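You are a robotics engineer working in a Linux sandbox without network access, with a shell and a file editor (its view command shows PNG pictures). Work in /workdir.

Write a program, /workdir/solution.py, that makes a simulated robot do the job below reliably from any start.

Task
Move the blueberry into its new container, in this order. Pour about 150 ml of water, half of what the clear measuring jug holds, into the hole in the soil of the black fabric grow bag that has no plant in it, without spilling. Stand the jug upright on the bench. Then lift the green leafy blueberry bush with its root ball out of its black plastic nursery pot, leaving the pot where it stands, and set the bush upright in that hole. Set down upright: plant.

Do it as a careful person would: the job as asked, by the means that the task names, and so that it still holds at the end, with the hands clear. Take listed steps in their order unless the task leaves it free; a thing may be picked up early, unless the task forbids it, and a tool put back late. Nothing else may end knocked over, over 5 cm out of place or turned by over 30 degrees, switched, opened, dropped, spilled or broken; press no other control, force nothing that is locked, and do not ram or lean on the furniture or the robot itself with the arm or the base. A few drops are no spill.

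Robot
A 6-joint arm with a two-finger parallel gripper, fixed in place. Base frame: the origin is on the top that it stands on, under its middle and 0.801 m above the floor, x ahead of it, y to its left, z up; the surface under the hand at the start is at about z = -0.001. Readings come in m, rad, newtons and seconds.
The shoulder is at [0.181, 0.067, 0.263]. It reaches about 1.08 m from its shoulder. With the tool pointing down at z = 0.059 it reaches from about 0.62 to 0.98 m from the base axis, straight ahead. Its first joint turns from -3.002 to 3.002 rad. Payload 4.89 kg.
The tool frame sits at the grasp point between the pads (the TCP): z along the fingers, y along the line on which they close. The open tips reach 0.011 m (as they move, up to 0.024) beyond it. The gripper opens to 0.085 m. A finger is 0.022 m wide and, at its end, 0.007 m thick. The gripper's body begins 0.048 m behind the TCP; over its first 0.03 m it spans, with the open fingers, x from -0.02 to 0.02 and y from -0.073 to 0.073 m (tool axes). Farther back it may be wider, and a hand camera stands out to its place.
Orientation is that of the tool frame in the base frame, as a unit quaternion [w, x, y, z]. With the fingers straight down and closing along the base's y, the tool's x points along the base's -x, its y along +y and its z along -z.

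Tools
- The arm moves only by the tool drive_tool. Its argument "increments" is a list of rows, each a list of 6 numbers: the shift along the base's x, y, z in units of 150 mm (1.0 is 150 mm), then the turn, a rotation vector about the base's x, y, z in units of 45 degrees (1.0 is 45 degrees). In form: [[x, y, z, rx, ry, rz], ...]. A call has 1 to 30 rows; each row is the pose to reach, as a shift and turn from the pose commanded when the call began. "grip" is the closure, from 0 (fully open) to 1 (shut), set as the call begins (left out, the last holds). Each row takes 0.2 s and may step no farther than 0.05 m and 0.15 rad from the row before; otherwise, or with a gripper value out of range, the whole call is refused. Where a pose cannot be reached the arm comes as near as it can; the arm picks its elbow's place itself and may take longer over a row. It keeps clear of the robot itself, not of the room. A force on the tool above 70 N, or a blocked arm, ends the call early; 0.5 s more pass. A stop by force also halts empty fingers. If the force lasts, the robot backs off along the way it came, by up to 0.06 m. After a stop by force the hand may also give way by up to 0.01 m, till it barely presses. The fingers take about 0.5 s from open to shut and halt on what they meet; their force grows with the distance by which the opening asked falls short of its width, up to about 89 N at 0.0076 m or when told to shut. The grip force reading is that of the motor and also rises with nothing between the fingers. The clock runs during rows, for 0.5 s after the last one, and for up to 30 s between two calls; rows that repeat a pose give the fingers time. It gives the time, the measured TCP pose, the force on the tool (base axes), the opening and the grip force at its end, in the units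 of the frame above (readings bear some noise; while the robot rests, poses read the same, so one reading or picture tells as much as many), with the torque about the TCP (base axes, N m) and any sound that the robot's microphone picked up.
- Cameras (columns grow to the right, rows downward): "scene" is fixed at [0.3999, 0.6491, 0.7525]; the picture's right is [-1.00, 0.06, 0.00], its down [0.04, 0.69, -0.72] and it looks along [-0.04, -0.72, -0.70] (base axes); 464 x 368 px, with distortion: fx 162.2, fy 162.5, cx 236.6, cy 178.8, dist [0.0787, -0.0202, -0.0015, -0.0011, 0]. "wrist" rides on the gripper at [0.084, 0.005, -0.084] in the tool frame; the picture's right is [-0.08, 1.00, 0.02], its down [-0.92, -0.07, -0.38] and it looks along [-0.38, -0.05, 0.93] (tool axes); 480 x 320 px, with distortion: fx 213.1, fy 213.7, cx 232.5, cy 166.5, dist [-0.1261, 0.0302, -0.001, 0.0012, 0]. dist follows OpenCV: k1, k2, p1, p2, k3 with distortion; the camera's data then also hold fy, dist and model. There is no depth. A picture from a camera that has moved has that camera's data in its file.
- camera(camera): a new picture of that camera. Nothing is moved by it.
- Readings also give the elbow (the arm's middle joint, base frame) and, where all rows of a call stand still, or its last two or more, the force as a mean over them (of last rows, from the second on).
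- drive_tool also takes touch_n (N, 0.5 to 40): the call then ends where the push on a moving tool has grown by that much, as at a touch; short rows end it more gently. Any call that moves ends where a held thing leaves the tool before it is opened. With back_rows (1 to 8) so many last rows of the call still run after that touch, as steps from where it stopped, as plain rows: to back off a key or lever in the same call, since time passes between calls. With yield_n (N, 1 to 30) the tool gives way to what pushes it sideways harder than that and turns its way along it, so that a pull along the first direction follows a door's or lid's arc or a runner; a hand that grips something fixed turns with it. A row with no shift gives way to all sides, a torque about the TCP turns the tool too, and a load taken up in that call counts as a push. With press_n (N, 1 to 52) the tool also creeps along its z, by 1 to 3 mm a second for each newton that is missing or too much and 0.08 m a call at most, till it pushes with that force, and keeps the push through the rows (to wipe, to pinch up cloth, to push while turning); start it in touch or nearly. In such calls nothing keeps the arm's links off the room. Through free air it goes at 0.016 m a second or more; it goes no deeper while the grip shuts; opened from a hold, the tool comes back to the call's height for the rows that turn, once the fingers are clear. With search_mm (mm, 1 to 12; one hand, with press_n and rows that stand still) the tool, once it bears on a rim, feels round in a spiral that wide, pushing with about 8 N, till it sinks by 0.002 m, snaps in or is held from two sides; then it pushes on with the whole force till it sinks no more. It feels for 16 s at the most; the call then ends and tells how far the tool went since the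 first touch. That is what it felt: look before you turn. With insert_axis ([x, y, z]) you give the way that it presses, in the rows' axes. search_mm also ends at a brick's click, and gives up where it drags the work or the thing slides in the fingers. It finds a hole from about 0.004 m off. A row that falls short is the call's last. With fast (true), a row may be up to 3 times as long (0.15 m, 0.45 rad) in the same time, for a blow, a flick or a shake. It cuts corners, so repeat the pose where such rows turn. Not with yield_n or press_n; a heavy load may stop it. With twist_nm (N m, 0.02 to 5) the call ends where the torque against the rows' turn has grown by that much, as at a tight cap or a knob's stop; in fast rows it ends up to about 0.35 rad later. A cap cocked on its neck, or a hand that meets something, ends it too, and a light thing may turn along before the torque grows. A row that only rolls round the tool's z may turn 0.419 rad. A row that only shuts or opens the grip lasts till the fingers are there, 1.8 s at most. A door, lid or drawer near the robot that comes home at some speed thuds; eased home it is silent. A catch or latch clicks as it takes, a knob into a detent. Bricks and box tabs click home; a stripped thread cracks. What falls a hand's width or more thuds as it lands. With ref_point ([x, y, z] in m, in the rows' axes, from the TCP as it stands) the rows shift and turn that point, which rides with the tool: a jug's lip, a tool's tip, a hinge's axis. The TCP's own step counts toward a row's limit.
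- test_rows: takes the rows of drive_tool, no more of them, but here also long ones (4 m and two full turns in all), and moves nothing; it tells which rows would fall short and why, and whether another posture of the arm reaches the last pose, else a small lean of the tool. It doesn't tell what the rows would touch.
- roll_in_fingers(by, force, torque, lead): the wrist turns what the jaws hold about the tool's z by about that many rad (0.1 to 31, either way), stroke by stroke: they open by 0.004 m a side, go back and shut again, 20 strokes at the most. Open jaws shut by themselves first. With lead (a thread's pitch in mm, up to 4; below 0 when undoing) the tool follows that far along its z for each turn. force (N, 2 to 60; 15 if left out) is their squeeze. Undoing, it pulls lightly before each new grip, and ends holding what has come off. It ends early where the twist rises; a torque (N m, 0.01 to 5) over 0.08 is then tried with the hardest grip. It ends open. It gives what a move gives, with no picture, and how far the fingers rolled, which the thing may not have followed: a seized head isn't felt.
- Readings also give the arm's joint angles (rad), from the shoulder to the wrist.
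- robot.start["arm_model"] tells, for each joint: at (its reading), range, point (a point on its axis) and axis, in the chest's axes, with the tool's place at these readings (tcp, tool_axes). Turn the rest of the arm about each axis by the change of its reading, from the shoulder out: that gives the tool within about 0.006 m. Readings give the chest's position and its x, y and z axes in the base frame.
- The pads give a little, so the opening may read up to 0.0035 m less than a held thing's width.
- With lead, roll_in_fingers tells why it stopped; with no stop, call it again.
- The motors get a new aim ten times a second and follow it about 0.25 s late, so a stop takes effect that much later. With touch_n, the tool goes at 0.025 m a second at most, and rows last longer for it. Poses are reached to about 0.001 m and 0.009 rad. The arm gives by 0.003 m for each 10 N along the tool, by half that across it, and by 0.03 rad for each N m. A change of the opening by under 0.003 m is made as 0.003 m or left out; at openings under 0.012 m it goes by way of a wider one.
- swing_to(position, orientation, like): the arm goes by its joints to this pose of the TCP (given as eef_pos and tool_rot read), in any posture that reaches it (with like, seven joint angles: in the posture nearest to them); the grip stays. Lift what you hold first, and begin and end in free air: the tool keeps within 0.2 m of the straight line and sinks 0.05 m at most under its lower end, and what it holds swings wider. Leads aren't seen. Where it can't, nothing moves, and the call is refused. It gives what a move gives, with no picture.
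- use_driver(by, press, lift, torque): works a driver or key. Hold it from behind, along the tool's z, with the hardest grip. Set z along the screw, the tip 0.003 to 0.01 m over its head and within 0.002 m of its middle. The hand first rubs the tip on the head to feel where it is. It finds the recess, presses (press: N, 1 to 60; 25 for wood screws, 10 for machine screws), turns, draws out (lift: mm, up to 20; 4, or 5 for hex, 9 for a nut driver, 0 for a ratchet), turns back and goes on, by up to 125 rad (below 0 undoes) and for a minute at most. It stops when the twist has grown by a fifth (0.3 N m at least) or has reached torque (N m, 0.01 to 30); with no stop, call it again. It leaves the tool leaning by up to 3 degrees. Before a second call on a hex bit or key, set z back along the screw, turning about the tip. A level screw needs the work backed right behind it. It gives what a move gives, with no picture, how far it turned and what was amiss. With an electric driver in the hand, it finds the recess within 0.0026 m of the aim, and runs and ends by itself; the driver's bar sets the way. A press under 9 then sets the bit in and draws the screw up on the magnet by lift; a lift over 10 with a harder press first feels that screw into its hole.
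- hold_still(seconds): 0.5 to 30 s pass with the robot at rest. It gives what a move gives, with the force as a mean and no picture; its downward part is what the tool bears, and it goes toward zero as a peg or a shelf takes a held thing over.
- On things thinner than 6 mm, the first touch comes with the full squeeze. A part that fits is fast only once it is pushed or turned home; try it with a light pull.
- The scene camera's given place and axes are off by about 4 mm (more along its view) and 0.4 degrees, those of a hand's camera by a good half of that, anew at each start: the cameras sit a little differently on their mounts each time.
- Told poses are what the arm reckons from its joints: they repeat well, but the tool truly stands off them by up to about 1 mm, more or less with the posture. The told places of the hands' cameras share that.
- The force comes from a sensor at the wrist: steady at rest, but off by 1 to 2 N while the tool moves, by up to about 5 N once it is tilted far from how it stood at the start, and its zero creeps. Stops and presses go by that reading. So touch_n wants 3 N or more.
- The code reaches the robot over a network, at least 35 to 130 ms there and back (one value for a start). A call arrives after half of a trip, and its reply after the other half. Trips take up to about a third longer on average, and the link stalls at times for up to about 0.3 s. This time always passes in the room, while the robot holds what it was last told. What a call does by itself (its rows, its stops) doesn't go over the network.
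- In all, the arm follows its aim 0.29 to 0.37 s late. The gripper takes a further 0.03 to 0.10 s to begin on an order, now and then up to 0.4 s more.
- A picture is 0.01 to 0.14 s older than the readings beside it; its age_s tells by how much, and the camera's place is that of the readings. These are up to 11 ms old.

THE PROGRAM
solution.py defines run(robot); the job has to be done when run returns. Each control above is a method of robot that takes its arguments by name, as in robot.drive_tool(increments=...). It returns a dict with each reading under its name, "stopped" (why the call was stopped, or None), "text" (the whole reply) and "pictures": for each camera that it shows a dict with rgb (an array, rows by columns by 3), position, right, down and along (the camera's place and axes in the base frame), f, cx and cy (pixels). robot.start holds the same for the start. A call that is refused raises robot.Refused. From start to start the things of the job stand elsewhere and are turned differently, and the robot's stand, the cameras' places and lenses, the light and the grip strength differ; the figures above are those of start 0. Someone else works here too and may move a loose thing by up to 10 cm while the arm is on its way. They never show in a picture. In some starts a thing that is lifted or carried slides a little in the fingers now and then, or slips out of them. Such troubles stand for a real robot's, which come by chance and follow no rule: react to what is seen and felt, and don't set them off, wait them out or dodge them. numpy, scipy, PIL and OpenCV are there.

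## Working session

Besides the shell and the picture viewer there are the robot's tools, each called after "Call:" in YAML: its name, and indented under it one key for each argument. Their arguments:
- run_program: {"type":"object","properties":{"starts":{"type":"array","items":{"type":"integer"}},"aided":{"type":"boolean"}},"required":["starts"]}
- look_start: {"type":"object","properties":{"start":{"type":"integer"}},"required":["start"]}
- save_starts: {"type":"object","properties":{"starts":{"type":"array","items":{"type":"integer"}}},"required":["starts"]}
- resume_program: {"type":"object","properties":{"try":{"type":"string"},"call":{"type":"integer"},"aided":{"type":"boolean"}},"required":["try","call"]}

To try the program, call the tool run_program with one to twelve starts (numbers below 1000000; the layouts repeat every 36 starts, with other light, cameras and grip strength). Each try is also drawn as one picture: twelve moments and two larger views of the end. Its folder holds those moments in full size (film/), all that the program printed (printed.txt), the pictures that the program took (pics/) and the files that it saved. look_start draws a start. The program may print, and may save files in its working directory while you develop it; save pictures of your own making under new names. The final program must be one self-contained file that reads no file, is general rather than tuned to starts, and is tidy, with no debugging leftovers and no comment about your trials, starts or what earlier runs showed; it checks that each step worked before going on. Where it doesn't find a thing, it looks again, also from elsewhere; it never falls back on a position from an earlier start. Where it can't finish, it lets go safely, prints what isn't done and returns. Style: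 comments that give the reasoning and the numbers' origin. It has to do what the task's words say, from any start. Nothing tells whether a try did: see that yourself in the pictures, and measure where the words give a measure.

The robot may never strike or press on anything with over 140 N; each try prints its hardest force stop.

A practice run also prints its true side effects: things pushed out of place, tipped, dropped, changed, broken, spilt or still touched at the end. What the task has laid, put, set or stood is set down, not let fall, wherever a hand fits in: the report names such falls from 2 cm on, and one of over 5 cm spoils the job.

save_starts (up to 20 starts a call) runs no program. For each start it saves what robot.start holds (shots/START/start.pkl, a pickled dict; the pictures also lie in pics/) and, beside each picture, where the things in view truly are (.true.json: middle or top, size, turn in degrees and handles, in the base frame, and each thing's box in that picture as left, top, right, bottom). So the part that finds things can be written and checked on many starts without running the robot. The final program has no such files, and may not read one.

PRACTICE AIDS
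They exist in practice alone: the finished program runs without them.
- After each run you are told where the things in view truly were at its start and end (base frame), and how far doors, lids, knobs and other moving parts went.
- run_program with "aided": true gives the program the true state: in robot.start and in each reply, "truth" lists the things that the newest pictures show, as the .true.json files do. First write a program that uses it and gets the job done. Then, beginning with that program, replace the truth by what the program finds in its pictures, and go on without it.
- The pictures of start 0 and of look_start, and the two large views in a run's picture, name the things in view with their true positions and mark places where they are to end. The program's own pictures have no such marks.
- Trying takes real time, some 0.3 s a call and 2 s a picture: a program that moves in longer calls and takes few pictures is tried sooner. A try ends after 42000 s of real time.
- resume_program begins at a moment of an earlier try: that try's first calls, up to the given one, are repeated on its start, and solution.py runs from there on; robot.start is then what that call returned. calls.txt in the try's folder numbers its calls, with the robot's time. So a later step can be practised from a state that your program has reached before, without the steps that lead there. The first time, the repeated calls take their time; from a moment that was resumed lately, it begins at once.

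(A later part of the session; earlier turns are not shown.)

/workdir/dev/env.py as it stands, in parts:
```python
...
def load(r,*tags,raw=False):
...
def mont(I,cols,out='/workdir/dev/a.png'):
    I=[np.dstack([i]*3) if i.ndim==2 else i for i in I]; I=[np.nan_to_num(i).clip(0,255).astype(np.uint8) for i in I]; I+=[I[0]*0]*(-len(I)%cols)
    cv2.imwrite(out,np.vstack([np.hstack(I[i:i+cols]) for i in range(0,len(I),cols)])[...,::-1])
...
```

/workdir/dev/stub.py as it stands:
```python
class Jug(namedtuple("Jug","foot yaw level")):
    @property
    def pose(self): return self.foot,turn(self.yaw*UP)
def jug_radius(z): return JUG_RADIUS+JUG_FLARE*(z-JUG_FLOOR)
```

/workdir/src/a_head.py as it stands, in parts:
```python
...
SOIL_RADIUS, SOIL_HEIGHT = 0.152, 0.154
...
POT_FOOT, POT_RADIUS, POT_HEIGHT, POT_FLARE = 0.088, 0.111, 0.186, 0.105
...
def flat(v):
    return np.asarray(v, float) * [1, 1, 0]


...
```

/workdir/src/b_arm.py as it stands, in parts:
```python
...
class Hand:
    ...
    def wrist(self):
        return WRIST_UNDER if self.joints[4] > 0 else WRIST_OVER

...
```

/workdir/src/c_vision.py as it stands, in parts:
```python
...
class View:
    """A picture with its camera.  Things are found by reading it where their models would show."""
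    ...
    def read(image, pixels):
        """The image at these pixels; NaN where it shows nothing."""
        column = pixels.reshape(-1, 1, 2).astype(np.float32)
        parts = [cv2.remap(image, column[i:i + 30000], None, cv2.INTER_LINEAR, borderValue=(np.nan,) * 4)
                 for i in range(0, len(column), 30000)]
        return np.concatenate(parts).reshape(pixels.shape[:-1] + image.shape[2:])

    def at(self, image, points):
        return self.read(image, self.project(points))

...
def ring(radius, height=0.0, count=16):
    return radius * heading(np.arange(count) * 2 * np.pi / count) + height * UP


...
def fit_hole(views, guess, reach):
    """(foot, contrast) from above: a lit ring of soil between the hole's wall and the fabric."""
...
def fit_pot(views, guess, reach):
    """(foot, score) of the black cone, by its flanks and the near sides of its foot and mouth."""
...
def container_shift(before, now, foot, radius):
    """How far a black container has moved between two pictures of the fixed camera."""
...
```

View /workdir/dev/scale032.png

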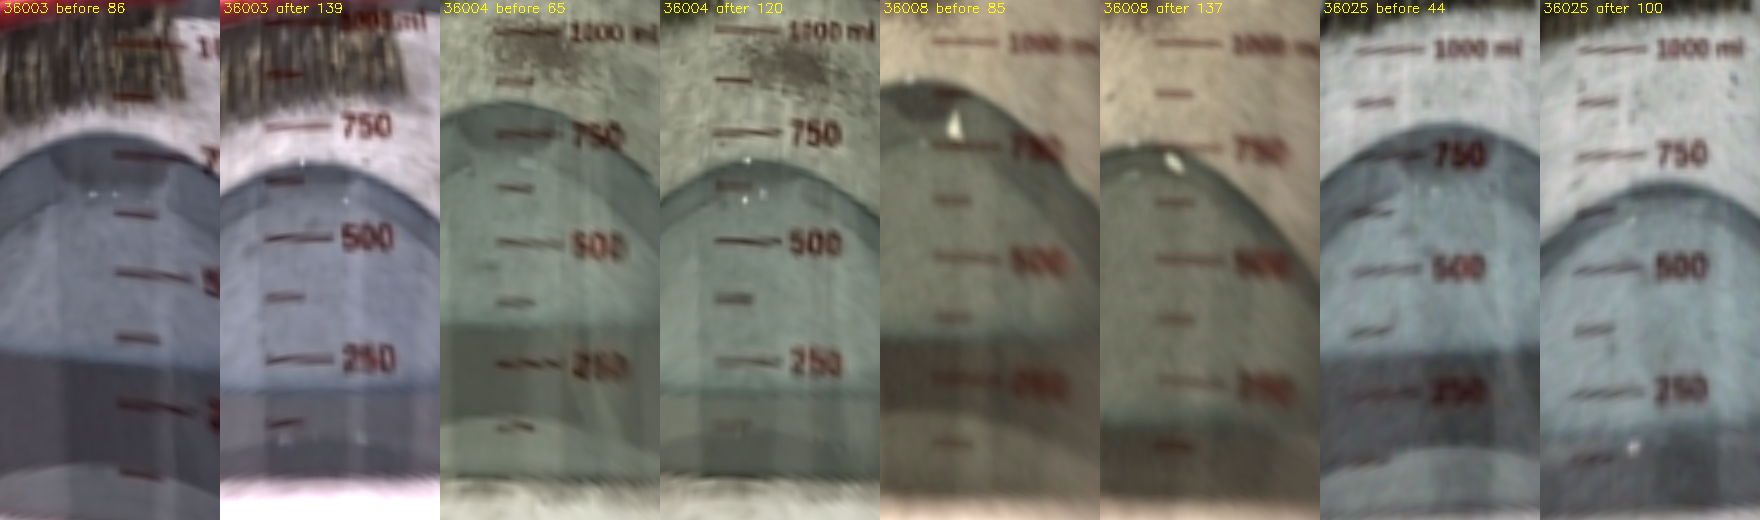

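Call:
run_program:
  starts: [72000,108001,144005,180006,216007,252009,288010,324011,360012,396013,432014,468015]

```text
start 72000: the program ran to its end; ended at 303 s after 173 calls; force stops 0; side effects: none; picture: runs/033_start72000/film.png
truly, at the start (base frame, m): measuring jug middle [0.791, 0.129, 0.072], turned 176.0 degrees; open grow bag middle [0.355, -0.256, 0.076], turned -178.0 degrees; potting bench top [0.127, -0.35, -0.001], turned -178.0 degrees; blueberry plant middle [0.692, -0.417, 0.26], turned -178.0 degrees; planting hole top [0.355, -0.255, 0.04], turned -178.0 degrees; grow bag rim middle [0.354, -0.256, 0.193]
truly, at the end (base frame, m): measuring jug middle [0.793, 0.13, 0.072], turned 175.0 degrees; open grow bag middle [0.349, -0.253, 0.076], turned -175.0 degrees; blueberry plant middle [0.321, -0.256, 0.3], turned 131.0 degrees; grow bag rim middle [0.348, -0.253, 0.192]
Poured 153 ml of 301 ml and stood the jug on the bench.
Set the bush upright in the hole.

start 108001: the program ran to its end; ended at 308 s after 171 calls; force stops 0; side effects: none; picture: runs/033_start108001/film.png
truly, at the start (base frame, m): measuring jug middle [0.927, -0.079, 0.067], turned -179.0 degrees; open grow bag middle [0.384, -0.326, 0.072], turned 180.0 degrees; potting bench top [0.152, -0.409, -0.005], turned 180.0 degrees; blueberry plant middle [0.712, -0.503, 0.255], turned 180.0 degrees; planting hole top [0.383, -0.325, 0.035], turned 180.0 degrees; grow bag rim middle [0.384, -0.325, 0.188]; pouch top middle [0.034, -0.467, 0.122]; bottle cap middle [0.19, -0.763, 0.316], turned -180.0 degrees; sack top middle [-0.105, -0.651, 0.327]
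truly, at the end (base frame, m): measuring jug middle [0.927, -0.079, 0.067], turned -178.0 degrees; open grow bag middle [0.384, -0.326, 0.072], turned 180.0 degrees; blueberry plant middle [0.359, -0.323, 0.295], turned 127.0 degrees; grow bag rim middle [0.384, -0.326, 0.188]
Poured 152 ml of 293 ml and stood the jug on the bench.
Set the bush upright in the hole.

start 144005: the program ran to its end; ended at 295 s after 171 calls; force stops 0; side effects: none; picture: runs/033_start144005/film.png
truly, at the start (base frame, m): measuring jug middle [0.774, 0.078, 0.066], turned 128.0 degrees; open grow bag middle [0.394, -0.224, 0.07], turned -174.0 degrees; blueberry plant middle [0.74, -0.365, 0.254], turned -174.0 degrees; planting hole top [0.393, -0.224, 0.034], turned -174.0 degrees; grow bag rim middle [0.393, -0.224, 0.186]; bottle cap middle [0.294, -0.76, 0.314], turned -135.0 degrees; pouch top middle [0.061, -0.402, 0.12]
truly, at the end (base frame, m): measuring jug middle [0.774, 0.078, 0.066], turned 124.0 degrees; open grow bag middle [0.395, -0.225, 0.07], turned -175.0 degrees; potting bench top [0.172, -0.332, -0.007], turned -174.0 degrees; blueberry plant middle [0.371, -0.232, 0.294], turned 132.0 degrees; grow bag rim middle [0.394, -0.225, 0.186]
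Poured 158 ml of 294 ml and stood the jug on the bench.
Set the bush upright in the hole.

start 180006: the program ran to its end; ended at 298 s after 174 calls; force stops 0; side effects: none; picture: runs/033_start180006/film.png
truly, at the start (base frame, m): measuring jug middle [0.92, 0.146, 0.066], turned -73.0 degrees; open grow bag middle [0.436, -0.252, 0.071], turned -175.0 degrees; potting bench top [0.213, -0.357, -0.006], turned -175.0 degrees; blueberry plant middle [0.78, -0.398, 0.254], turned -175.0 degrees; planting hole top [0.435, -0.252, 0.034], turned -175.0 degrees; grow bag rim middle [0.435, -0.253, 0.187]
truly, at the end (base frame, m): measuring jug middle [0.92, 0.146, 0.066], turned -73.0 degrees; open grow bag middle [0.435, -0.252, 0.071], turned -175.0 degrees; potting bench top [0.213, -0.357, -0.006], turned -175.0 degrees; blueberry plant middle [0.408, -0.259, 0.294], turned 138.0 degrees; grow bag rim middle [0.434, -0.251, 0.187]
Poured 159 ml of 301 ml and stood the jug on the bench.
Set the bush upright in the hole.

start 216007: the program ran to its end; ended at 291 s after 172 calls; force stops 0; side effects: none; picture: runs/033_start216007/film.png
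truly, at the start (base frame, m): measuring jug middle [0.836, 0.006, 0.07], turned -177.0 degrees; open grow bag middle [0.391, -0.273, 0.074], turned -174.0 degrees; potting bench top [0.17, -0.383, -0.003], turned -174.0 degrees; blueberry plant middle [0.738, -0.41, 0.258], turned -174.0 degrees; planting hole top [0.391, -0.272, 0.038], turned -174.0 degrees; bottle cap middle [0.262, -0.705, 0.318], turned 154.0 degrees; grow bag rim middle [0.39, -0.273, 0.191]
truly, at the end (base frame, m): measuring jug middle [0.836, 0.008, 0.07], turned 176.0 degrees; open grow bag middle [0.391, -0.276, 0.074], turned -175.0 degrees; blueberry plant middle [0.362, -0.276, 0.298], turned 129.0 degrees; grow bag rim middle [0.39, -0.275, 0.19]
Poured 155 ml of 293 ml and stood the jug on the bench.
Set the bush upright in the hole.

start 252009: the program ran to its end; ended at 283 s after 166 calls; force stops 0; side effects: none; picture: runs/033_start252009/film.png
truly, at the start (base frame, m): measuring jug middle [0.84, -0.076, 0.068], turned -178.0 degrees; open grow bag middle [0.405, -0.214, 0.072], turned -174.0 degrees; potting bench top [0.183, -0.321, -0.005], turned -174.0 degrees; blueberry plant middle [0.751, -0.354, 0.255], turned -174.0 degrees; planting hole top [0.404, -0.213, 0.036], turned -174.0 degrees; bottle cap middle [0.27, -0.726, 0.316], turned 160.0 degrees; bottle cap middle [0.123, -0.721, 0.316], turned 154.0 degrees; sack top middle [-0.046, -0.589, 0.327]; full water bottle middle [0.27, -0.726, 0.158], turned 160.0 degrees; pouch top middle [0.072, -0.392, 0.122]; part-used water bottle middle [0.123, -0.721, 0.158], turned 154.0 degrees; grow bag rim middle [0.404, -0.214, 0.188]; measuring spoon middle [0.234, -0.366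, -0.001], turned -109.0 degrees; worm castings sack middle [-0.028, -0.526, 0.101], turned 151.0 degrees; mycorrhizae pouch middle [0.102, -0.329, 0.049], turned 155.0 degrees
truly, at the end (base frame, m): measuring jug middle [0.84, -0.076, 0.068], turned -179.0 degrees; open grow bag middle [0.404, -0.212, 0.072], turned -173.0 degrees; potting bench top [0.183, -0.321, -0.005], turned -174.0 degrees; blueberry plant middle [0.374, -0.217, 0.295], turned 138.0 degrees; grow bag rim middle [0.403, -0.212, 0.188]
Poured 150 ml of 290 ml and stood the jug on the bench.
Set the bush upright in the hole.

start 288010: the program ran to its end; ended at 422 s after 245 calls; force stops 0; side effects: none; picture: runs/033_start288010/film.png
truly, at the start (base frame, m): measuring jug middle [0.513, 0.388, 0.067], turned 117.0 degrees; open grow bag middle [0.534, 0.039, 0.071], turned -141.0 degrees; potting bench top [0.408, -0.173, -0.006], turned -141.0 degrees; blueberry plant middle [0.9, 0.11, 0.254], turned -141.0 degrees; planting hole top [0.534, 0.039, 0.034], turned -141.0 degrees; grow bag rim middle [0.533, 0.039, 0.187]
truly, at the end (base frame, m): measuring jug middle [0.515, 0.388, 0.067], turned 113.0 degrees; open grow bag middle [0.534, 0.039, 0.071], turned -141.0 degrees; potting bench top [0.408, -0.173, -0.006], turned -141.0 degrees; blueberry plant middle [0.519, 0.021, 0.294], turned 179.0 degrees; grow bag rim middle [0.533, 0.039, 0.187]
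Poured 154 ml of 294 ml and stood the jug on the bench.
Set the bush upright in the hole.

start 324011: the program ran to its end; ended at 290 s after 171 calls; force stops 0; side effects: none; picture: runs/033_start324011/film.png
truly, at the start (base frame, m): measuring jug middle [0.964, 0.088, 0.064], turned -85.0 degrees; open grow bag middle [0.399, -0.27, 0.069], turned -177.0 degrees; potting bench top [0.171, -0.365, -0.008], turned -178.0 degrees; blueberry plant middle [0.736, -0.431, 0.252], turned -178.0 degrees
truly, at the end (base frame, m): measuring jug middle [0.961, 0.088, 0.064], turned -93.0 degrees; open grow bag middle [0.399, -0.27, 0.069], turned -177.0 degrees; blueberry plant middle [0.37, -0.27, 0.292], turned 127.0 degrees; grow bag rim middle [0.397, -0.27, 0.185]
Poured 152 ml of 301 ml and stood the jug on the bench.
Set the bush upright in the hole.

start 360012: the program ran to its end; ended at 287 s after 173 calls; force stops 0; side effects: none; picture: runs/033_start360012/film.png
truly, at the start (base frame, m): measuring jug middle [0.815, 0.173, 0.071], turned 73.0 degrees; open grow bag middle [0.459, -0.213, 0.075], turned -174.0 degrees; potting bench top [0.238, -0.323, -0.002], turned -174.0 degrees; blueberry plant middle [0.806, -0.351, 0.259], turned -174.0 degrees; planting hole top [0.458, -0.213, 0.039], turned -174.0 degrees; grow bag rim middle [0.458, -0.213, 0.192]
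truly, at the end (base frame, m): measuring jug middle [0.813, 0.173, 0.071], turned 72.0 degrees; open grow bag middle [0.458, -0.211, 0.075], turned -173.0 degrees; potting bench top [0.238, -0.323, -0.002], turned -174.0 degrees; blueberry plant middle [0.432, -0.22, 0.299], turned 142.0 degrees; grow bag rim middle [0.457, -0.211, 0.191]
Poured 151 ml of 289 ml and stood the jug on the bench.
Set the bush upright in the hole.

start 396013: the program ran to its end; ended at 307 s after 172 calls; force stops 0; side effects: none; picture: runs/033_start396013/film.png
truly, at the start (base frame, m): measuring jug middle [0.924, -0.01, 0.068], turned 2.0 degrees; open grow bag middle [0.454, -0.277, 0.073], turned -174.0 degrees; potting bench top [0.232, -0.384, -0.004], turned -174.0 degrees; blueberry plant middle [0.8, -0.418, 0.256], turned -174.0 degrees; planting hole top [0.454, -0.276, 0.036], turned -174.0 degrees; grow bag rim middle [0.453, -0.277, 0.189]
truly, at the end (base frame, m): measuring jug middle [0.923, -0.009, 0.068], turned 1.0 degrees; open grow bag middle [0.453, -0.275, 0.073], turned -174.0 degrees; blueberry plant middle [0.429, -0.276, 0.296], turned 137.0 degrees; grow bag rim middle [0.452, -0.275, 0.189]
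Poured 152 ml of 294 ml and stood the jug on the bench.
Set the bush upright in the hole.

start 432014: the program ran to its end; ended at 290 s after 171 calls; force stops 0; side effects: none; picture: runs/033_start432014/film.png
truly, at the start (base frame, m): measuring jug middle [0.714, -0.2, 0.067], turned 158.0 degrees; open grow bag middle [0.348, -0.294, 0.071], turned 175.0 degrees; potting bench top [0.11, -0.36, -0.006], turned 175.0 degrees; blueberry plant middle [0.662, -0.495, 0.254], turned 175.0 degrees; planting hole top [0.348, -0.294, 0.034], turned 175.0 degrees; grow bag rim middle [0.347, -0.294, 0.187]
truly, at the end (base frame, m): measuring jug middle [0.715, -0.213, 0.067], turned 146.0 degrees; open grow bag middle [0.347, -0.293, 0.071], turned 176.0 degrees; blueberry plant middle [0.32, -0.294, 0.294], turned 125.0 degrees; grow bag rim middle [0.346, -0.293, 0.187]
Poured 153 ml of 286 ml and stood the jug on the bench.
Set the bush upright in the hole.

start 468015: the program ran to its end; ended at 306 s after 177 calls; force stops 0; side effects: none; picture: runs/033_start468015/film.png
truly, at the start (base frame, m): measuring jug middle [0.856, -0.064, 0.066], turned 16.0 degrees; open grow bag middle [0.413, -0.317, 0.07], turned 175.0 degrees; potting bench top [0.175, -0.381, -0.007], turned 175.0 degrees; blueberry plant middle [0.726, -0.52, 0.254], turned 175.0 degrees; planting hole top [0.413, -0.317, 0.034], turned 175.0 degrees; grow bag rim middle [0.412, -0.317, 0.186]
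truly, at the end (base frame, m): measuring jug middle [0.855, -0.066, 0.066], turned 15.0 degrees; open grow bag middle [0.413, -0.32, 0.07], turned 174.0 degrees; potting bench top [0.175, -0.381, -0.007], turned 175.0 degrees; blueberry plant middle [0.387, -0.324, 0.294], turned 131.0 degrees; grow bag rim middle [0.412, -0.319, 0.186]
Poured 158 ml of 294 ml and stood the jug on the bench.
Set the bush upright in the hole.
```

Call:
run_program:
  starts: [504016,540018,576019,612020,648021,684022,720023,756024,792029,828030,864031,900034]

```text
start 504016: the program ran to its end; ended at 285 s after 172 calls; force stops 0; side effects: none; picture: runs/034_start504016/film.png
truly, at the start (base frame, m): measuring jug middle [0.807, 0.031, 0.069], turned -177.0 degrees; open grow bag middle [0.36, -0.243, 0.074], turned -176.0 degrees; blueberry plant middle [0.701, -0.395, 0.257], turned -176.0 degrees; planting hole top [0.359, -0.243, 0.037], turned -176.0 degrees
truly, at the end (base frame, m): measuring jug middle [0.805, 0.03, 0.069], turned 178.0 degrees; open grow bag middle [0.359, -0.243, 0.074], turned -176.0 degrees; blueberry plant middle [0.333, -0.253, 0.297], turned 132.0 degrees; grow bag rim middle [0.358, -0.243, 0.19]
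Poured 153 ml of 294 ml and stood the jug on the bench.
Set the bush upright in the hole.

start 540018: the program ran to its end; ended at 310 s after 176 calls; force stops 0; side effects: none; picture: runs/034_start540018/film.png
truly, at the start (base frame, m): measuring jug middle [0.857, 0.015, 0.066], turned 120.0 degrees; open grow bag middle [0.377, -0.28, 0.07], turned 177.0 degrees; potting bench top [0.141, -0.353, -0.007], turned 177.0 degrees; blueberry plant middle [0.697, -0.472, 0.253], turned 177.0 degrees; planting hole top [0.377, -0.28, 0.034], turned 177.0 degrees; grow bag rim middle [0.376, -0.28, 0.186]; bottle cap middle [0.16, -0.774, 0.314], turned 171.0 degrees; planted grow bag middle [0.487, -0.684, 0.157], turned 177.0 degrees
truly, at the end (base frame, m): measuring jug middle [0.859, 0.015, 0.066], turned 119.0 degrees; open grow bag middle [0.377, -0.28, 0.07], turned 177.0 degrees; potting bench top [0.141, -0.353, -0.007], turned 177.0 degrees; blueberry plant middle [0.352, -0.281, 0.293], turned 128.0 degrees; grow bag rim middle [0.376, -0.279, 0.186]
Poured 152 ml of 300 ml and stood the jug on the bench.
Set the bush upright in the hole.

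start 576019: the program ran to its end; ended at 292 s after 172 calls; force stops 0; side effects: none; picture: runs/034_start576019/film.png
truly, at the start (base frame, m): measuring jug middle [0.676, -0.142, 0.072], turned 91.0 degrees; open grow bag middle [0.338, -0.326, 0.077], turned 175.0 degrees; potting bench top [0.1, -0.388, 0.0], turned 175.0 degrees; blueberry plant middle [0.65, -0.53, 0.26], turned 175.0 degrees; planting hole top [0.338, -0.325, 0.04], turned 175.0 degrees; grow bag rim middle [0.337, -0.326, 0.193]
truly, at the end (base frame, m): measuring jug middle [0.676, -0.143, 0.072], turned 90.0 degrees; open grow bag middle [0.336, -0.324, 0.077], turned 176.0 degrees; blueberry plant middle [0.309, -0.321, 0.3], turned 118.0 degrees; grow bag rim middle [0.336, -0.323, 0.193]
Poured 157 ml of 294 ml and stood the jug on the bench.
Set the bush upright in the hole.

start 612020: the program ran to its end; ended at 325 s after 190 calls; force stops 0; side effects: none; picture: runs/034_start612020/film.png
truly, at the start (base frame, m): measuring jug middle [0.924, -0.004, 0.066], turned -52.0 degrees; open grow bag middle [0.421, -0.236, 0.071], turned -175.0 degrees; potting bench top [0.199, -0.342, -0.006], turned -175.0 degrees; blueberry plant middle [0.766, -0.38, 0.254], turned -175.0 degrees; planting hole top [0.421, -0.236, 0.034], turned -175.0 degrees; grow bag rim middle [0.42, -0.236, 0.187]
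truly, at the end (base frame, m): measuring jug middle [0.923, -0.004, 0.066], turned -58.0 degrees; open grow bag middle [0.422, -0.241, 0.071], turned -177.0 degrees; blueberry plant middle [0.397, -0.242, 0.294], turned 133.0 degrees; grow bag rim middle [0.421, -0.241, 0.187]
Poured 156 ml of 289 ml and stood the jug on the bench.
Set the bush upright in the hole.

start 648021: the program ran to its end; ended at 292 s after 174 calls; force stops 0; side effects: none; picture: runs/034_start648021/film.png
truly, at the start (base frame, m): measuring jug middle [0.874, -0.072, 0.072], turned -93.0 degrees; open grow bag middle [0.365, -0.321, 0.076], turned 175.0 degrees; potting bench top [0.127, -0.387, -0.001], turned 175.0 degrees; blueberry plant middle [0.68, -0.521, 0.26], turned 175.0 degrees; planting hole top [0.365, -0.32, 0.04], turned 175.0 degrees; bottle cap middle [0.152, -0.73, 0.32], turned 177.0 degrees; grow bag rim middle [0.364, -0.321, 0.193]; pouch top middle [0.006, -0.436, 0.126]; sack top middle [-0.146, -0.61, 0.331]; full water bottle middle [0.152, -0.73, 0.162], turned 177.0 degrees
truly, at the end (base frame, m): measuring jug middle [0.872, -0.072, 0.072], turned -101.0 degrees; open grow bag middle [0.364, -0.32, 0.076], turned 176.0 degrees; blueberry plant middle [0.333, -0.319, 0.3], turned 124.0 degrees; grow bag rim middle [0.363, -0.319, 0.192]
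Poured 157 ml of 300 ml and stood the jug on the bench.
Set the bush upright in the hole.

start 684022: the program ran to its end; ended at 312 s after 177 calls; force stops 0; side effects: none; picture: runs/034_start684022/film.png
truly, at the start (base frame, m): measuring jug middle [0.7, -0.152, 0.072], turned -16.0 degrees; open grow bag middle [0.346, -0.294, 0.076], turned 176.0 degrees; potting bench top [0.109, -0.361, -0.001], turned 176.0 degrees; blueberry plant middle [0.662, -0.492, 0.259], turned 176.0 degrees; planting hole top [0.346, -0.293, 0.04], turned 176.0 degrees; bottle cap middle [0.133, -0.719, 0.32], turned 127.0 degrees; sack top middle [-0.163, -0.586, 0.331]; full water bottle middle [0.133, -0.719, 0.162], turned 127.0 degrees; pouch top middle [-0.012, -0.412, 0.126]; part-used water bottle middle [-0.019, -0.745, 0.162], turned 144.0 degrees; grow bag rim middle [0.345, -0.294, 0.192]
truly, at the end (base frame, m): measuring jug middle [0.698, -0.152, 0.072], turned -15.0 degrees; open grow bag middle [0.347, -0.295, 0.076], turned 175.0 degrees; potting bench top [0.109, -0.361, -0.001], turned 176.0 degrees; blueberry plant middle [0.319, -0.292, 0.299], turned 126.0 degrees; grow bag rim middle [0.346, -0.294, 0.192]
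Poured 154 ml of 292 ml and stood the jug on the bench.
Set the bush upright in the hole.

start 720023: the program ran to its end; ended at 96 s after 68 calls; force stops 0; side effects: none; picture: runs/034_start720023/film.png
truly, at the start (base frame, m): measuring jug middle [0.935, 0.075, 0.064], turned 112.0 degrees; open grow bag middle [0.42, -0.268, 0.069], turned 179.0 degrees; potting bench top [0.187, -0.348, -0.008], turned 179.0 degrees; blueberry plant middle [0.746, -0.45, 0.252], turned 179.0 degrees; planting hole top [0.42, -0.268, 0.032], turned 179.0 degrees; bottle cap middle [0.226, -0.699, 0.313], turned -174.0 degrees; grow bag rim middle [0.419, -0.268, 0.185]; bottle cap middle [0.079, -0.738, 0.313], turned 147.0 degrees
truly, at the end (base frame, m): measuring jug middle [0.935, 0.075, 0.064], turned 112.0 degrees; open grow bag middle [0.42, -0.268, 0.069], turned 179.0 degrees; potting bench top [0.187, -0.348, -0.008], turned 179.0 degrees; blueberry plant middle [0.746, -0.45, 0.252], turned 179.0 degrees; grow bag rim middle [0.419, -0.268, 0.185]; dry leaf middle [0.603, -0.315, -0.006], turned -146.0 degrees; black nursery pot middle [0.759, -0.433, 0.085], turned -129.0 degrees
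Not done: pouring water into the hole and setting the bush in the hole (the bag and the pot could not both be made out from close by).

start 756024: the program ran to its end; ended at 299 s after 172 calls; force stops 0; side effects: none; picture: runs/034_start756024/film.png
truly, at the start (base frame, m): measuring jug middle [0.728, 0.006, 0.066], turned -52.0 degrees; open grow bag middle [0.429, -0.273, 0.071], turned -175.0 degrees; potting bench top [0.205, -0.376, -0.006], turned -175.0 degrees; blueberry plant middle [0.772, -0.421, 0.254], turned -175.0 degrees; planting hole top [0.429, -0.273, 0.034], turned -175.0 degrees; grow bag rim middle [0.428, -0.273, 0.187]
truly, at the end (base frame, m): measuring jug middle [0.727, 0.009, 0.066], turned -48.0 degrees; open grow bag middle [0.428, -0.272, 0.071], turned -175.0 degrees; blueberry plant middle [0.398, -0.274, 0.294], turned 134.0 degrees; grow bag rim middle [0.427, -0.271, 0.187]
Poured 155 ml of 298 ml and stood the jug on the bench.
Set the bush upright in the hole.

start 792029: the program ran to its end; ended at 291 s after 173 calls; force stops 0; side effects: none; picture: runs/034_start792029/film.png
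truly, at the start (base frame, m): measuring jug middle [0.765, -0.111, 0.073], turned -73.0 degrees; open grow bag middle [0.348, -0.254, 0.077], turned 175.0 degrees; blueberry plant middle [0.662, -0.455, 0.26], turned 175.0 degrees; planting hole top [0.347, -0.254, 0.04], turned 175.0 degrees; grow bag rim middle [0.347, -0.254, 0.193]
truly, at the end (base frame, m): measuring jug middle [0.764, -0.111, 0.073], turned -72.0 degrees; open grow bag middle [0.348, -0.261, 0.077], turned 173.0 degrees; blueberry plant middle [0.321, -0.261, 0.3], turned 126.0 degrees; grow bag rim middle [0.347, -0.26, 0.193]
Poured 150 ml of 304 ml and stood the jug on the bench.
Set the bush upright in the hole.

start 828030: the program ran to its end; ended at 298 s after 171 calls; force stops 0; side effects: none; picture: runs/034_start828030/film.png
truly, at the start (base frame, m): measuring jug middle [0.879, -0.095, 0.07], turned -35.0 degrees; open grow bag middle [0.407, -0.336, 0.075], turned 177.0 degrees; potting bench top [0.171, -0.409, -0.002], turned 177.0 degrees; blueberry plant middle [0.727, -0.528, 0.258], turned 177.0 degrees; planting hole top [0.407, -0.336, 0.038], turned 177.0 degrees; sack top middle [-0.096, -0.639, 0.33]; bottle cap middle [0.051, -0.795, 0.319], turned 145.0 degrees; bottle cap middle [0.189, -0.811, 0.319], turned 145.0 degrees; pouch top middle [0.051, -0.462, 0.125]; part-used water bottle middle [0.051, -0.795, 0.161], turned 145.0 degrees; full water bottle middle [0.189, -0.811, 0.161], turned 145.0 degrees; grow bag rim middle [0.406, -0.336, 0.191]; worm castings sack middle [-0.068, -0.579, 0.103], turned 142.0 degrees; mycorrhizae pouch middle [0.09, -0.404, 0.052], turned 146.0 degrees
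truly, at the end (base frame, m): measuring jug middle [0.877, -0.094, 0.07], turned -33.0 degrees; open grow bag middle [0.402, -0.338, 0.075], turned 178.0 degrees; potting bench top [0.171, -0.409, -0.002], turned 177.0 degrees; blueberry plant middle [0.377, -0.345, 0.298], turned 133.0 degrees
Poured 151 ml of 294 ml and stood the jug on the bench.
Set the bush upright in the hole.

start 864031: the program ran to its end; ended at 284 s after 171 calls; force stops 0; side effects: none; picture: runs/034_start864031/film.png
truly, at the start (base frame, m): measuring jug middle [0.614, 0.045, 0.072], turned -124.0 degrees; open grow bag middle [0.363, -0.267, 0.076], turned 179.0 degrees; potting bench top [0.129, -0.347, -0.001], turned 179.0 degrees; blueberry plant middle [0.689, -0.45, 0.259], turned 179.0 degrees; planting hole top [0.362, -0.267, 0.04], turned 179.0 degrees
truly, at the end (base frame, m): measuring jug middle [0.613, 0.046, 0.072], turned -123.0 degrees; open grow bag middle [0.363, -0.267, 0.076], turned 179.0 degrees; blueberry plant middle [0.336, -0.27, 0.299], turned 131.0 degrees; grow bag rim middle [0.362, -0.266, 0.192]
Poured 154 ml of 290 ml and stood the jug on the bench.
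Set the bush upright in the hole.

start 900034: the program ran to its end; ended at 357 s after 209 calls; force stops 0; side effects: none; picture: runs/034_start900034/film.png
truly, at the start (base frame, m): measuring jug middle [1.043, -0.067, 0.068], turned -23.0 degrees; open grow bag middle [0.432, -0.321, 0.073], turned 179.0 degrees; potting bench top [0.199, -0.4, -0.004], turned 179.0 degrees; blueberry plant middle [0.758, -0.505, 0.256], turned 178.0 degrees; planting hole top [0.432, -0.321, 0.036], turned 179.0 degrees; grow bag rim middle [0.432, -0.321, 0.189]; bottle cap middle [0.255, -0.813, 0.316], turned 150.0 degrees; pouch top middle [0.08, -0.456, 0.123]; sack top middle [-0.063, -0.637, 0.328]; mycorrhizae pouch middle [0.117, -0.397, 0.05], turned 148.0 degrees; measuring spoon middle [0.244, -0.451, 0.0], turned -116.0 degrees; full water bottle middle [0.255, -0.813, 0.159], turned 150.0 degrees
truly, at the end (base frame, m): measuring jug middle [0.974, -0.075, 0.068], turned -70.0 degrees; open grow bag middle [0.433, -0.322, 0.073], turned 178.0 degrees; blueberry plant middle [0.405, -0.329, 0.296], turned 137.0 degrees; grow bag rim middle [0.432, -0.321, 0.189]
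Poured 151 ml of 294 ml and stood the jug on the bench.
Set the bush upright in the hole.
```

```bash
cd /workdir && cp solution.py dev/solution_v2.py && ls runs/034_start720023/pics/*.png | xargs -n1 basename | tr '\n' ' ' && python3 - <<'E'
import cv2,glob,numpy as np
F=sorted(glob.glob('runs/034_start720023/pics/*.png'))[:20]
I=[]
for f in F:
    i=cv2.resize(cv2.imread(f),(400,280)); cv2.putText(i,f.split('/')[-1],(4,14),0,0.5,(0,255,255)); I.append(i)
I+=[I[0]*0]*(-len(I)%5)
cv2.imwrite('dev/fail720023.png',np.vstack([np.hstack(I[k:k+5]) for k in range(0,len(I),5)]))
E
```

```text
000_scene.png 000_wrist.png 006_wrist.png 009_wrist.png 013_wrist.png 018_wrist.png 019_scene.png 022_wrist.png 026_wrist.png 030_wrist.png 031_scene.png 035_wrist.png 036_scene.png 039_wrist.png 043_wrist.png 047_wrist.png 048_scene.png 052_wrist.png 053_scene.png 056_wrist.png 060_wrist.png 064_wrist.png 065_scene.png 069_wrist.png 070_scene.png 073_wrist.png 077_wrist.png 081_wrist.png 082_scene.png 
```

View /workdir/dev/fail720023.png

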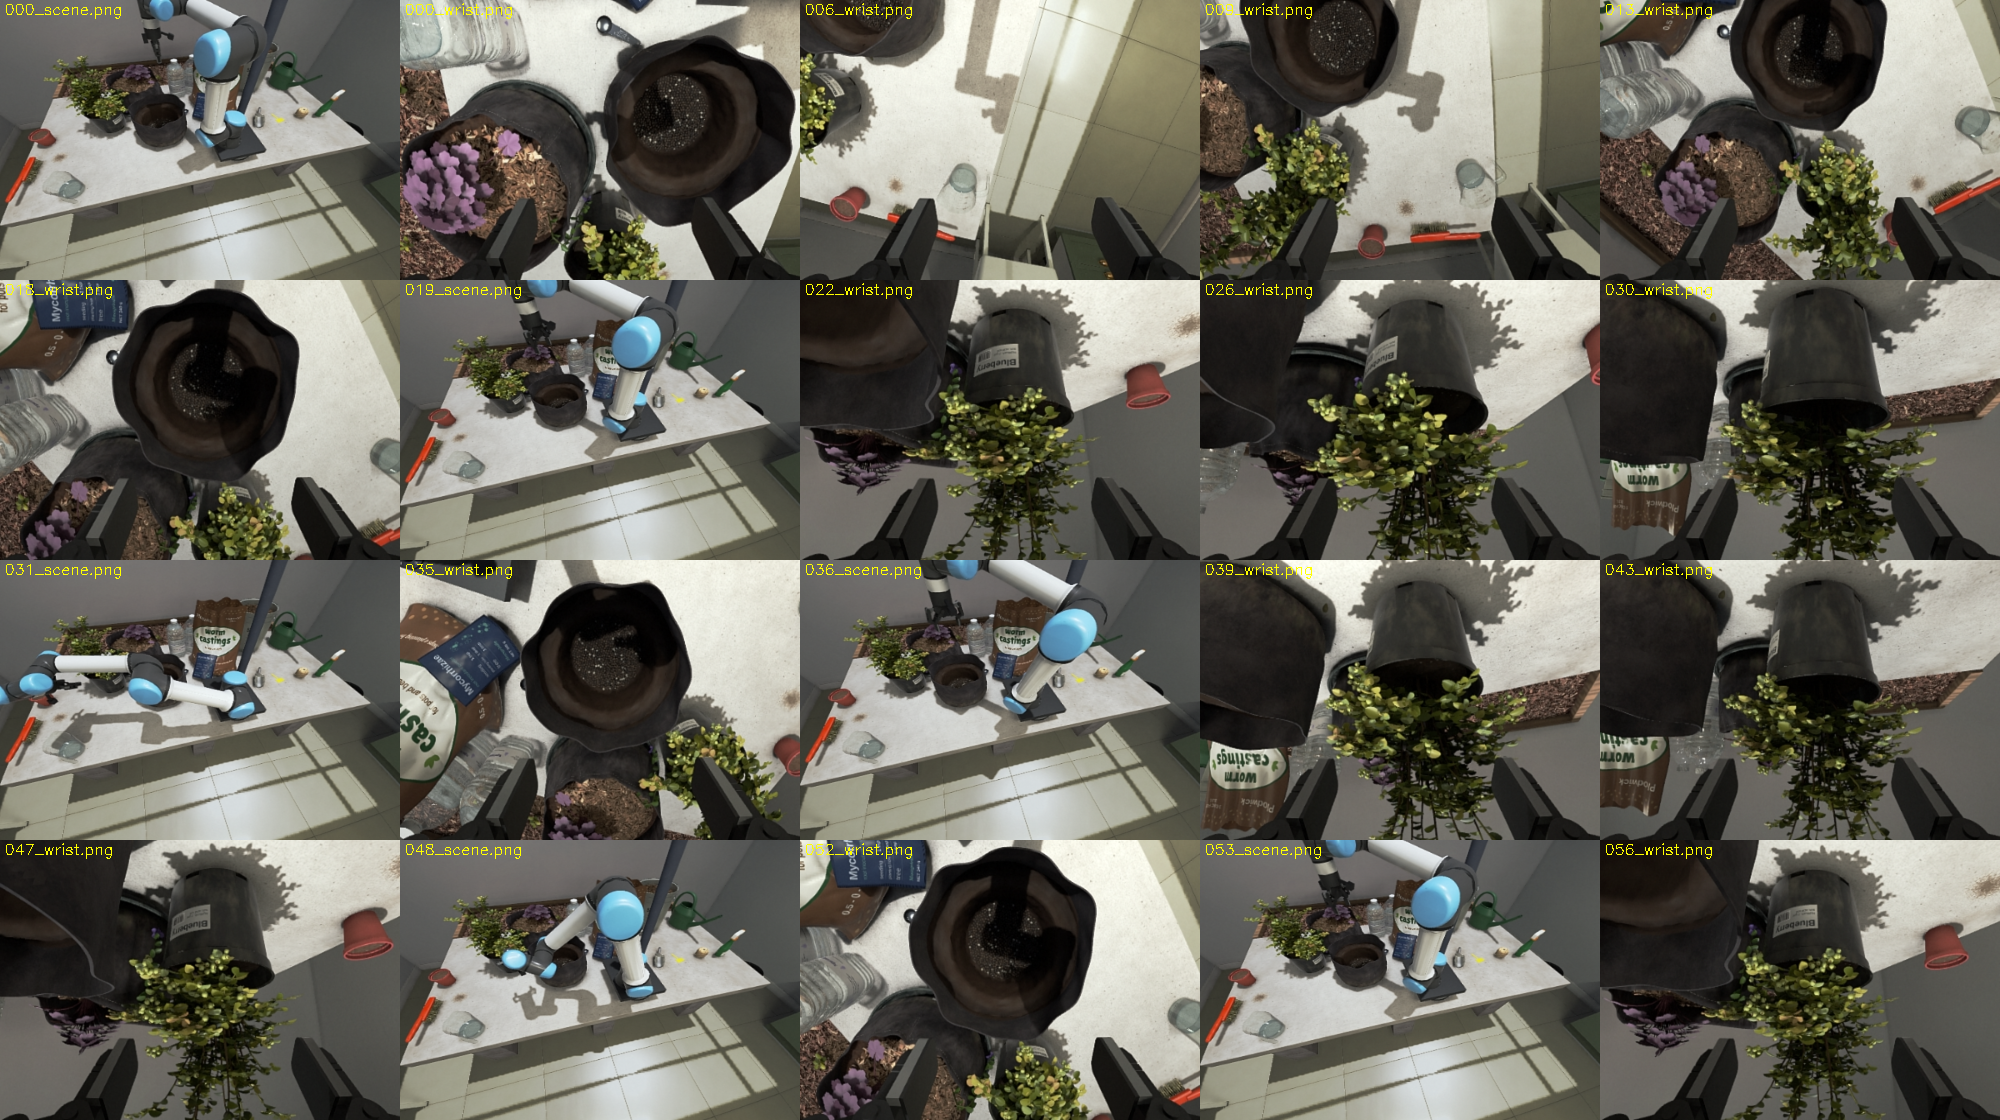

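```bash
cd /workdir && cat > dev/t38.py <<'E'
exec(open('/workdir/dev/env.py').read())
def pic(r,n):
    f=glob.glob(f'{r}/pics/{n:03d}_*.json')[-1]
    p=json.load(open(f)); p['rgb']=cv2.imread(f[:-4]+'png')[...,::-1].copy(); v=View(p); v.rgb=p['rgb']; return v
r='runs/034_start720023'
bag=np.array([.42,-.268,-.008]); pot=np.array([.759,-.433,-.008])
for n in (18,35,52,69):
    f,s=fit_hole([pic(r,n)],flat(bag),0.13); print(n,(f-bag)*1000,s)
for ns in ((22,26,30),(39,43,47),(56,60,64),(73,77,81)):
    f,s=fit_pot([pic(r,n) for n in ns],flat(pot),0.13); print(ns,(f-pot)*1000,s)
for a,b in ((19,31),(36,48),(53,65),(70,82)): print(container_shift(pic(r,a),pic(r,b),flat(pot),POT_RADIUS))
v=pic(r,18)
for rad in np.arange(0.08,0.17,0.005): print(round(rad,3),np.nanmedian(v.at(v.rgb.astype(np.float32),bag+ring(rad,SOIL_HEIGHT,60)),0))
I=[np.clip(255*(pic(r,n).rgb/80.)**0.7,0,255) for n in (18,35)]
mont([cv2.resize(i,None,fx=2,fy=2) for i in I],2)
E
python3 dev/t38.py
```

```text
18 [-1.25   3.125  8.   ] 0.32423776
35 [0.   3.75 8.  ] 0.15895008
52 [-0.625  4.375  8.   ] 0.29908967
69 [0.  2.5 8. ] 0.15466519
(22, 26, 30) [-0.375  0.75  -3.25 ] 0.2932633474598502
(39, 43, 47) [-13.875  16.875   3.5  ] 0.19663852176734167
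(56, 60, 64) [  0.    -12.375   2.75 ] 0.18430650942591595
(73, 77, 81) [-13.125  15.75    2.75 ] 0.20951239193306634
[0. 0. 0.]
[0. 0. 0.]
[0. 0. 0.]
[0. 0. 0.]
0.08 [27.555 20.498 15.08 ]
0.085 [26.422 20.266 14.811]
0.09 [21.737 15.919 10.324]
0.095 [15.438 10.562  7.065]
0.1 [13.951  8.848  5.744]
0.105 [16.651 10.672  7.556]
0.11 [20.456 14.201 10.459]
0.115 [22.69  16.487 11.797]
0.12 [35.304 27.427 21.308]
0.125 [48.944 39.941 32.618]
0.13 [48.819 39.844 33.109]
0.135 [45.692 38.082 32.101]
0.14 [43.125 36.122 30.785]
0.145 [37.607 31.869 26.812]
0.15 [36.781 30.479 25.801]
0.155 [28.637 21.693 17.77 ]
0.16 [17.272 13.001 11.016]
0.165 [16.859 14.683 13.965]
```

View /workdir/dev/a.png

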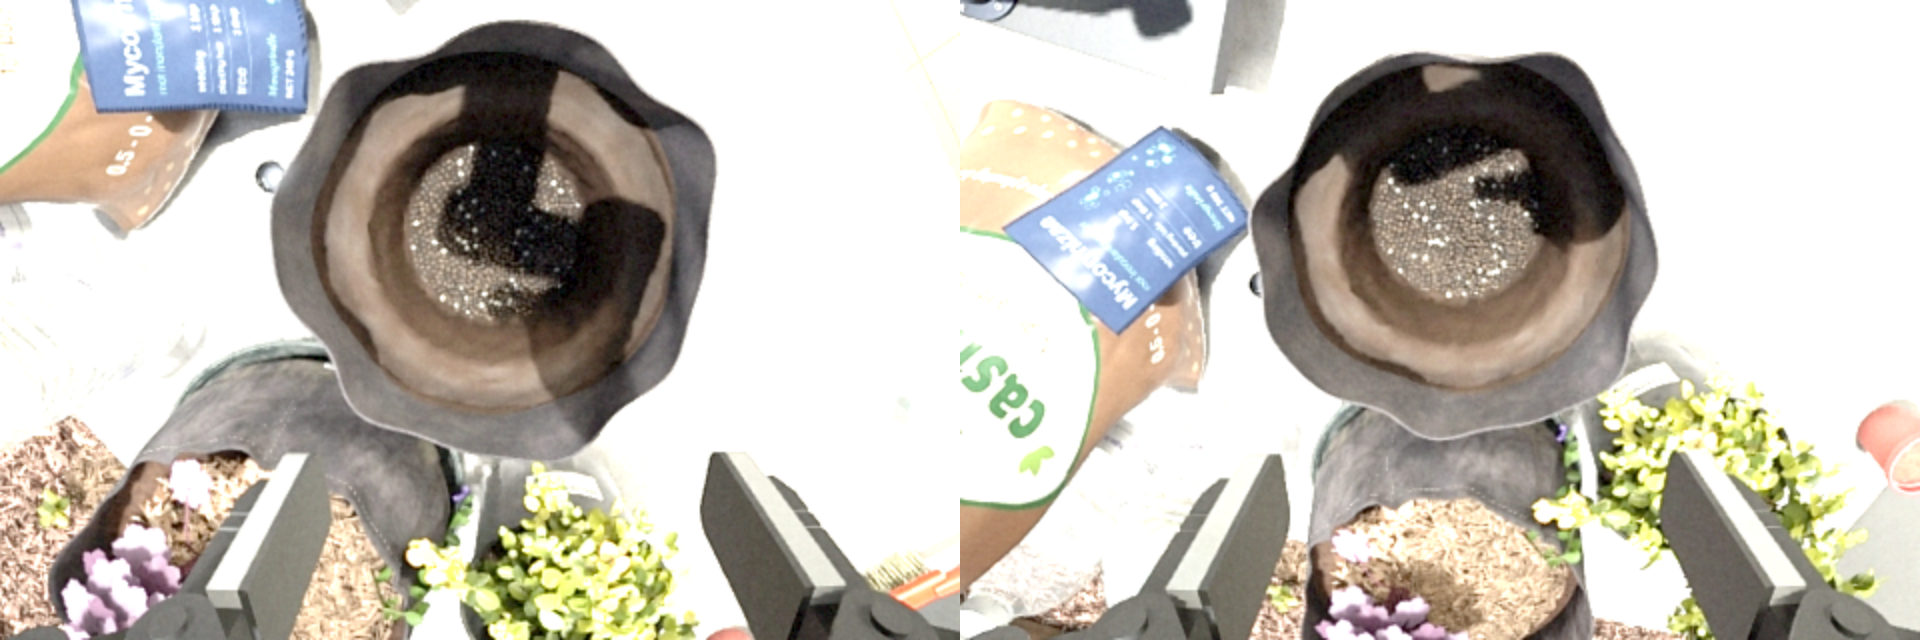

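```bash
cd /workdir && nproc && ls shots | tr '\n' ' ' && cat >> dev/env.py <<'E'
def rawviews(r):
    """All pictures of an unaided run, with the tool pose worked back from the camera's."""
    V={}; rel=None
    for f in sorted(glob.glob(f'{r}/pics/*wrist.json')):
        p=json.load(open(f)); p['rgb']=cv2.imread(f[:-4]+'png')[...,::-1].copy(); n=int(f.split('/')[-1][:3])
        cam=(np.array(p['position']),np.column_stack([p[k] for k in ('right','down','along')]))
        V[n]=(p,cam)
    return V
E
python3 - <<'E'
import pickle,glob,json
for s in (0,1,2,23):
    try:
        d=pickle.load(open(f'/workdir/shots/{s}/start.pkl','rb')); print(s,d['eef_pos'],d['tool_rot'],d['pictures']['wrist']['position'])
    except Exception as e: print(e)
for r in ('034_start720023','033_start72000','033_start108001','032_start36002'): print(json.load(open(f'/workdir/runs/{r}/pics/000_wrist.json')))
E
```

```text
2
0 1 10 11 12 13 14 15 16 17 18 19 2 20 21 22 23 24 25 26 27 28 29 3 30 31 32 33 34 35 4 5 6 7 8 9 0 [0.4202, -0.3708, 0.5035] [0.0, 0.0, 1.0, 0.0] [ 0.3342 -0.3656  0.5879]
1 [0.4529, -0.1737, 0.5286] [0.0, 0.0, 1.0, -0.001] [ 0.3742 -0.1787  0.6135]
2 [0.4391, 0.0826, 0.4238] [0.0, 0.0, 1.0, 0.0] [0.3574 0.0777 0.5076]
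23 [0.2052, -0.488, 0.4705] [0.0, 0.0, 1.0, 0.0] [ 0.1251 -0.4912  0.555 ]
{'position': [0.2658, -0.4324, 0.5594], 'right': [0.0117, 0.9998, -0.0164], 'down': [0.9343, -0.0052, 0.3565], 'along': [0.3563, -0.0196, -0.9341], 'f': 254.4, 'cx': 243.2, 'cy': 154.1, 'fy': 254.3, 'dist': [-0.0802, 0.0155, -0.0002, -0.0003, 0], 'model': 'radial', 'age_s': 0.097}
{'position': [0.3531, -0.189, 0.534], 'right': [-0.05, 0.9981, 0.0349], 'down': [0.9064, 0.0307, 0.4212], 'along': [0.4194, 0.0527, -0.9063], 'f': 251.2, 'cx': 233.8, 'cy': 155.6, 'fy': 251.1, 'dist': [-0.1093, 0.0259, 0.0017, -0.0, 0], 'model': 'radial', 'age_s': 0.014}
{'position': [0.0847, -0.398, 0.5808], 'right': [-0.089, 0.995, -0.0464], 'down': [0.9037, 0.1002, 0.4161], 'along': [0.4187, -0.0049, -0.9081], 'f': 218.4, 'cx': 231.9, 'cy': 168.3, 'fy': 218.2, 'dist': [-0.1284, 0.0331, -0.0015, -0.0006, 0], 'model': 'radial', 'age_s': 0.032}
{'position': [0.5237, 0.0611, 0.5627], 'right': [-0.0906, 0.9958, 0.0145], 'down': [0.8985, 0.0755, 0.4325], 'along': [0.4296, 0.0522, -0.9015], 'f': 230.1, 'cx': 243.7, 'cy': 154.4, 'fy': 230.3, 'dist': [-0.1378, 0.0326, -0.0004, 0.0002, 0], 'model': 'radial', 'age_s': 0.125}
```

Call:
save_starts:
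  starts: [720023,72000,108001]

```text
shots/720023: start.pkl, pics/000_scene.true.json, pics/000_wrist.true.json
shots/72000: start.pkl, pics/000_scene.true.json, pics/000_wrist.true.json
shots/108001: start.pkl, pics/000_scene.true.json, pics/000_wrist.true.json
```

```bash
cd /workdir && ls -d runs/027_* runs/028_* runs/032_* runs/033_* runs/034_* | sed 's/.*start//' | tr '\n' ','; ls runs | sed 's/_start.*//' | uniq -c | tr '\n' ' '
```

```text
1001,10121,11134,12147,2017,3030,4043,5056,6069,7082,8095,9108,20025,21036,22045,23054,24065,25074,26083,27092,28102,29111,30120,31138,36002,36003,36004,36008,36017,36025,36026,36027,36028,36032,36033,36035,108001,144005,180006,216007,252009,288010,324011,360012,396013,432014,468015,72000,504016,540018,576019,612020,648021,684022,720023,756024,792029,828030,864031,900034,      1 002       1 004       1 005       6 006       1 007       6 008       8 009       6 010       4 011      10 012       6 013       5 014       3 015       2 016       3 017       1 018      12 019       1 020      12 021       2 022      12 023       1 024      12 025       5 026      12 027      12 028       1 029       1 030       1 031      12 032      12 033      12 034 
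```

Call:
save_starts:
  starts: [1001,2017,3030,4043,5056,6069,7082,8095,9108,10121,11134,12147,20025,21036,22045,23054,24065,25074,26083,27092]

```text
shots/1001: start.pkl, pics/000_scene.true.json, pics/000_wrist.true.json
shots/2017: start.pkl, pics/000_scene.true.json, pics/000_wrist.true.json
shots/3030: start.pkl, pics/000_scene.true.json, pics/000_wrist.true.json
shots/4043: start.pkl, pics/000_scene.true.json, pics/000_wrist.true.json
shots/5056: start.pkl, pics/000_scene.true.json, pics/000_wrist.true.json
shots/6069: start.pkl, pics/000_scene.true.json, pics/000_wrist.true.json
shots/7082: start.pkl, pics/000_scene.true.json, pics/000_wrist.true.json
shots/8095: start.pkl, pics/000_scene.true.json, pics/000_wrist.true.json
shots/9108: start.pkl, pics/000_scene.true.json, pics/000_wrist.true.json
shots/10121: start.pkl, pics/000_scene.true.json, pics/000_wrist.true.json
shots/11134: start.pkl, pics/000_scene.true.json, pics/000_wrist.true.json
shots/12147: start.pkl, pics/000_scene.true.json, pics/000_wrist.true.json
shots/20025: start.pkl, pics/000_scene.true.json, pics/000_wrist.true.json
shots/21036: start.pkl, pics/000_scene.true.json, pics/000_wrist.true.json
shots/22045: start.pkl, pics/000_scene.true.json, pics/000_wrist.true.json
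shots/23054: start.pkl, pics/000_scene.true.json, pics/000_wrist.true.json
shots/24065: start.pkl, pics/000_scene.true.json, pics/000_wrist.true.json
shots/25074: start.pkl, pics/000_scene.true.json, pics/000_wrist.true.json
shots/26083: start.pkl, pics/000_scene.true.json, pics/000_wrist.true.json
shots/27092: start.pkl, pics/000_scene.true.json, pics/000_wrist.true.json
```

Call:
save_starts:
  starts: [28102,29111,30120,31138,36003,36008,36017,36026,36033,36032,36025,36028,36002,36004,36027,36035,144005,180006,216007,252009]

```text
shots/28102: start.pkl, pics/000_scene.true.json, pics/000_wrist.true.json
shots/29111: start.pkl, pics/000_scene.true.json, pics/000_wrist.true.json
shots/30120: start.pkl, pics/000_scene.true.json, pics/000_wrist.true.json
shots/31138: start.pkl, pics/000_scene.true.json, pics/000_wrist.true.json
shots/36003: start.pkl, pics/000_scene.true.json, pics/000_wrist.true.json
shots/36008: start.pkl, pics/000_scene.true.json, pics/000_wrist.true.json
shots/36017: start.pkl, pics/000_scene.true.json, pics/000_wrist.true.json
shots/36026: start.pkl, pics/000_scene.true.json, pics/000_wrist.true.json
shots/36033: start.pkl, pics/000_scene.true.json, pics/000_wrist.true.json
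shots/36032: start.pkl, pics/000_scene.true.json, pics/000_wrist.true.json
shots/36025: start.pkl, pics/000_scene.true.json, pics/000_wrist.true.json
shots/36028: start.pkl, pics/000_scene.true.json, pics/000_wrist.true.json
shots/36002: start.pkl, pics/000_scene.true.json, pics/000_wrist.true.json
shots/36004: start.pkl, pics/000_scene.true.json, pics/000_wrist.true.json
shots/36027: start.pkl, pics/000_scene.true.json, pics/000_wrist.true.json
shots/36035: start.pkl, pics/000_scene.true.json, pics/000_wrist.true.json
shots/144005: start.pkl, pics/000_scene.true.json, pics/000_wrist.true.json
shots/180006: start.pkl, pics/000_scene.true.json, pics/000_wrist.true.json
shots/216007: start.pkl, pics/000_scene.true.json, pics/000_wrist.true.json
shots/252009: start.pkl, pics/000_scene.true.json, pics/000_wrist.true.json
```

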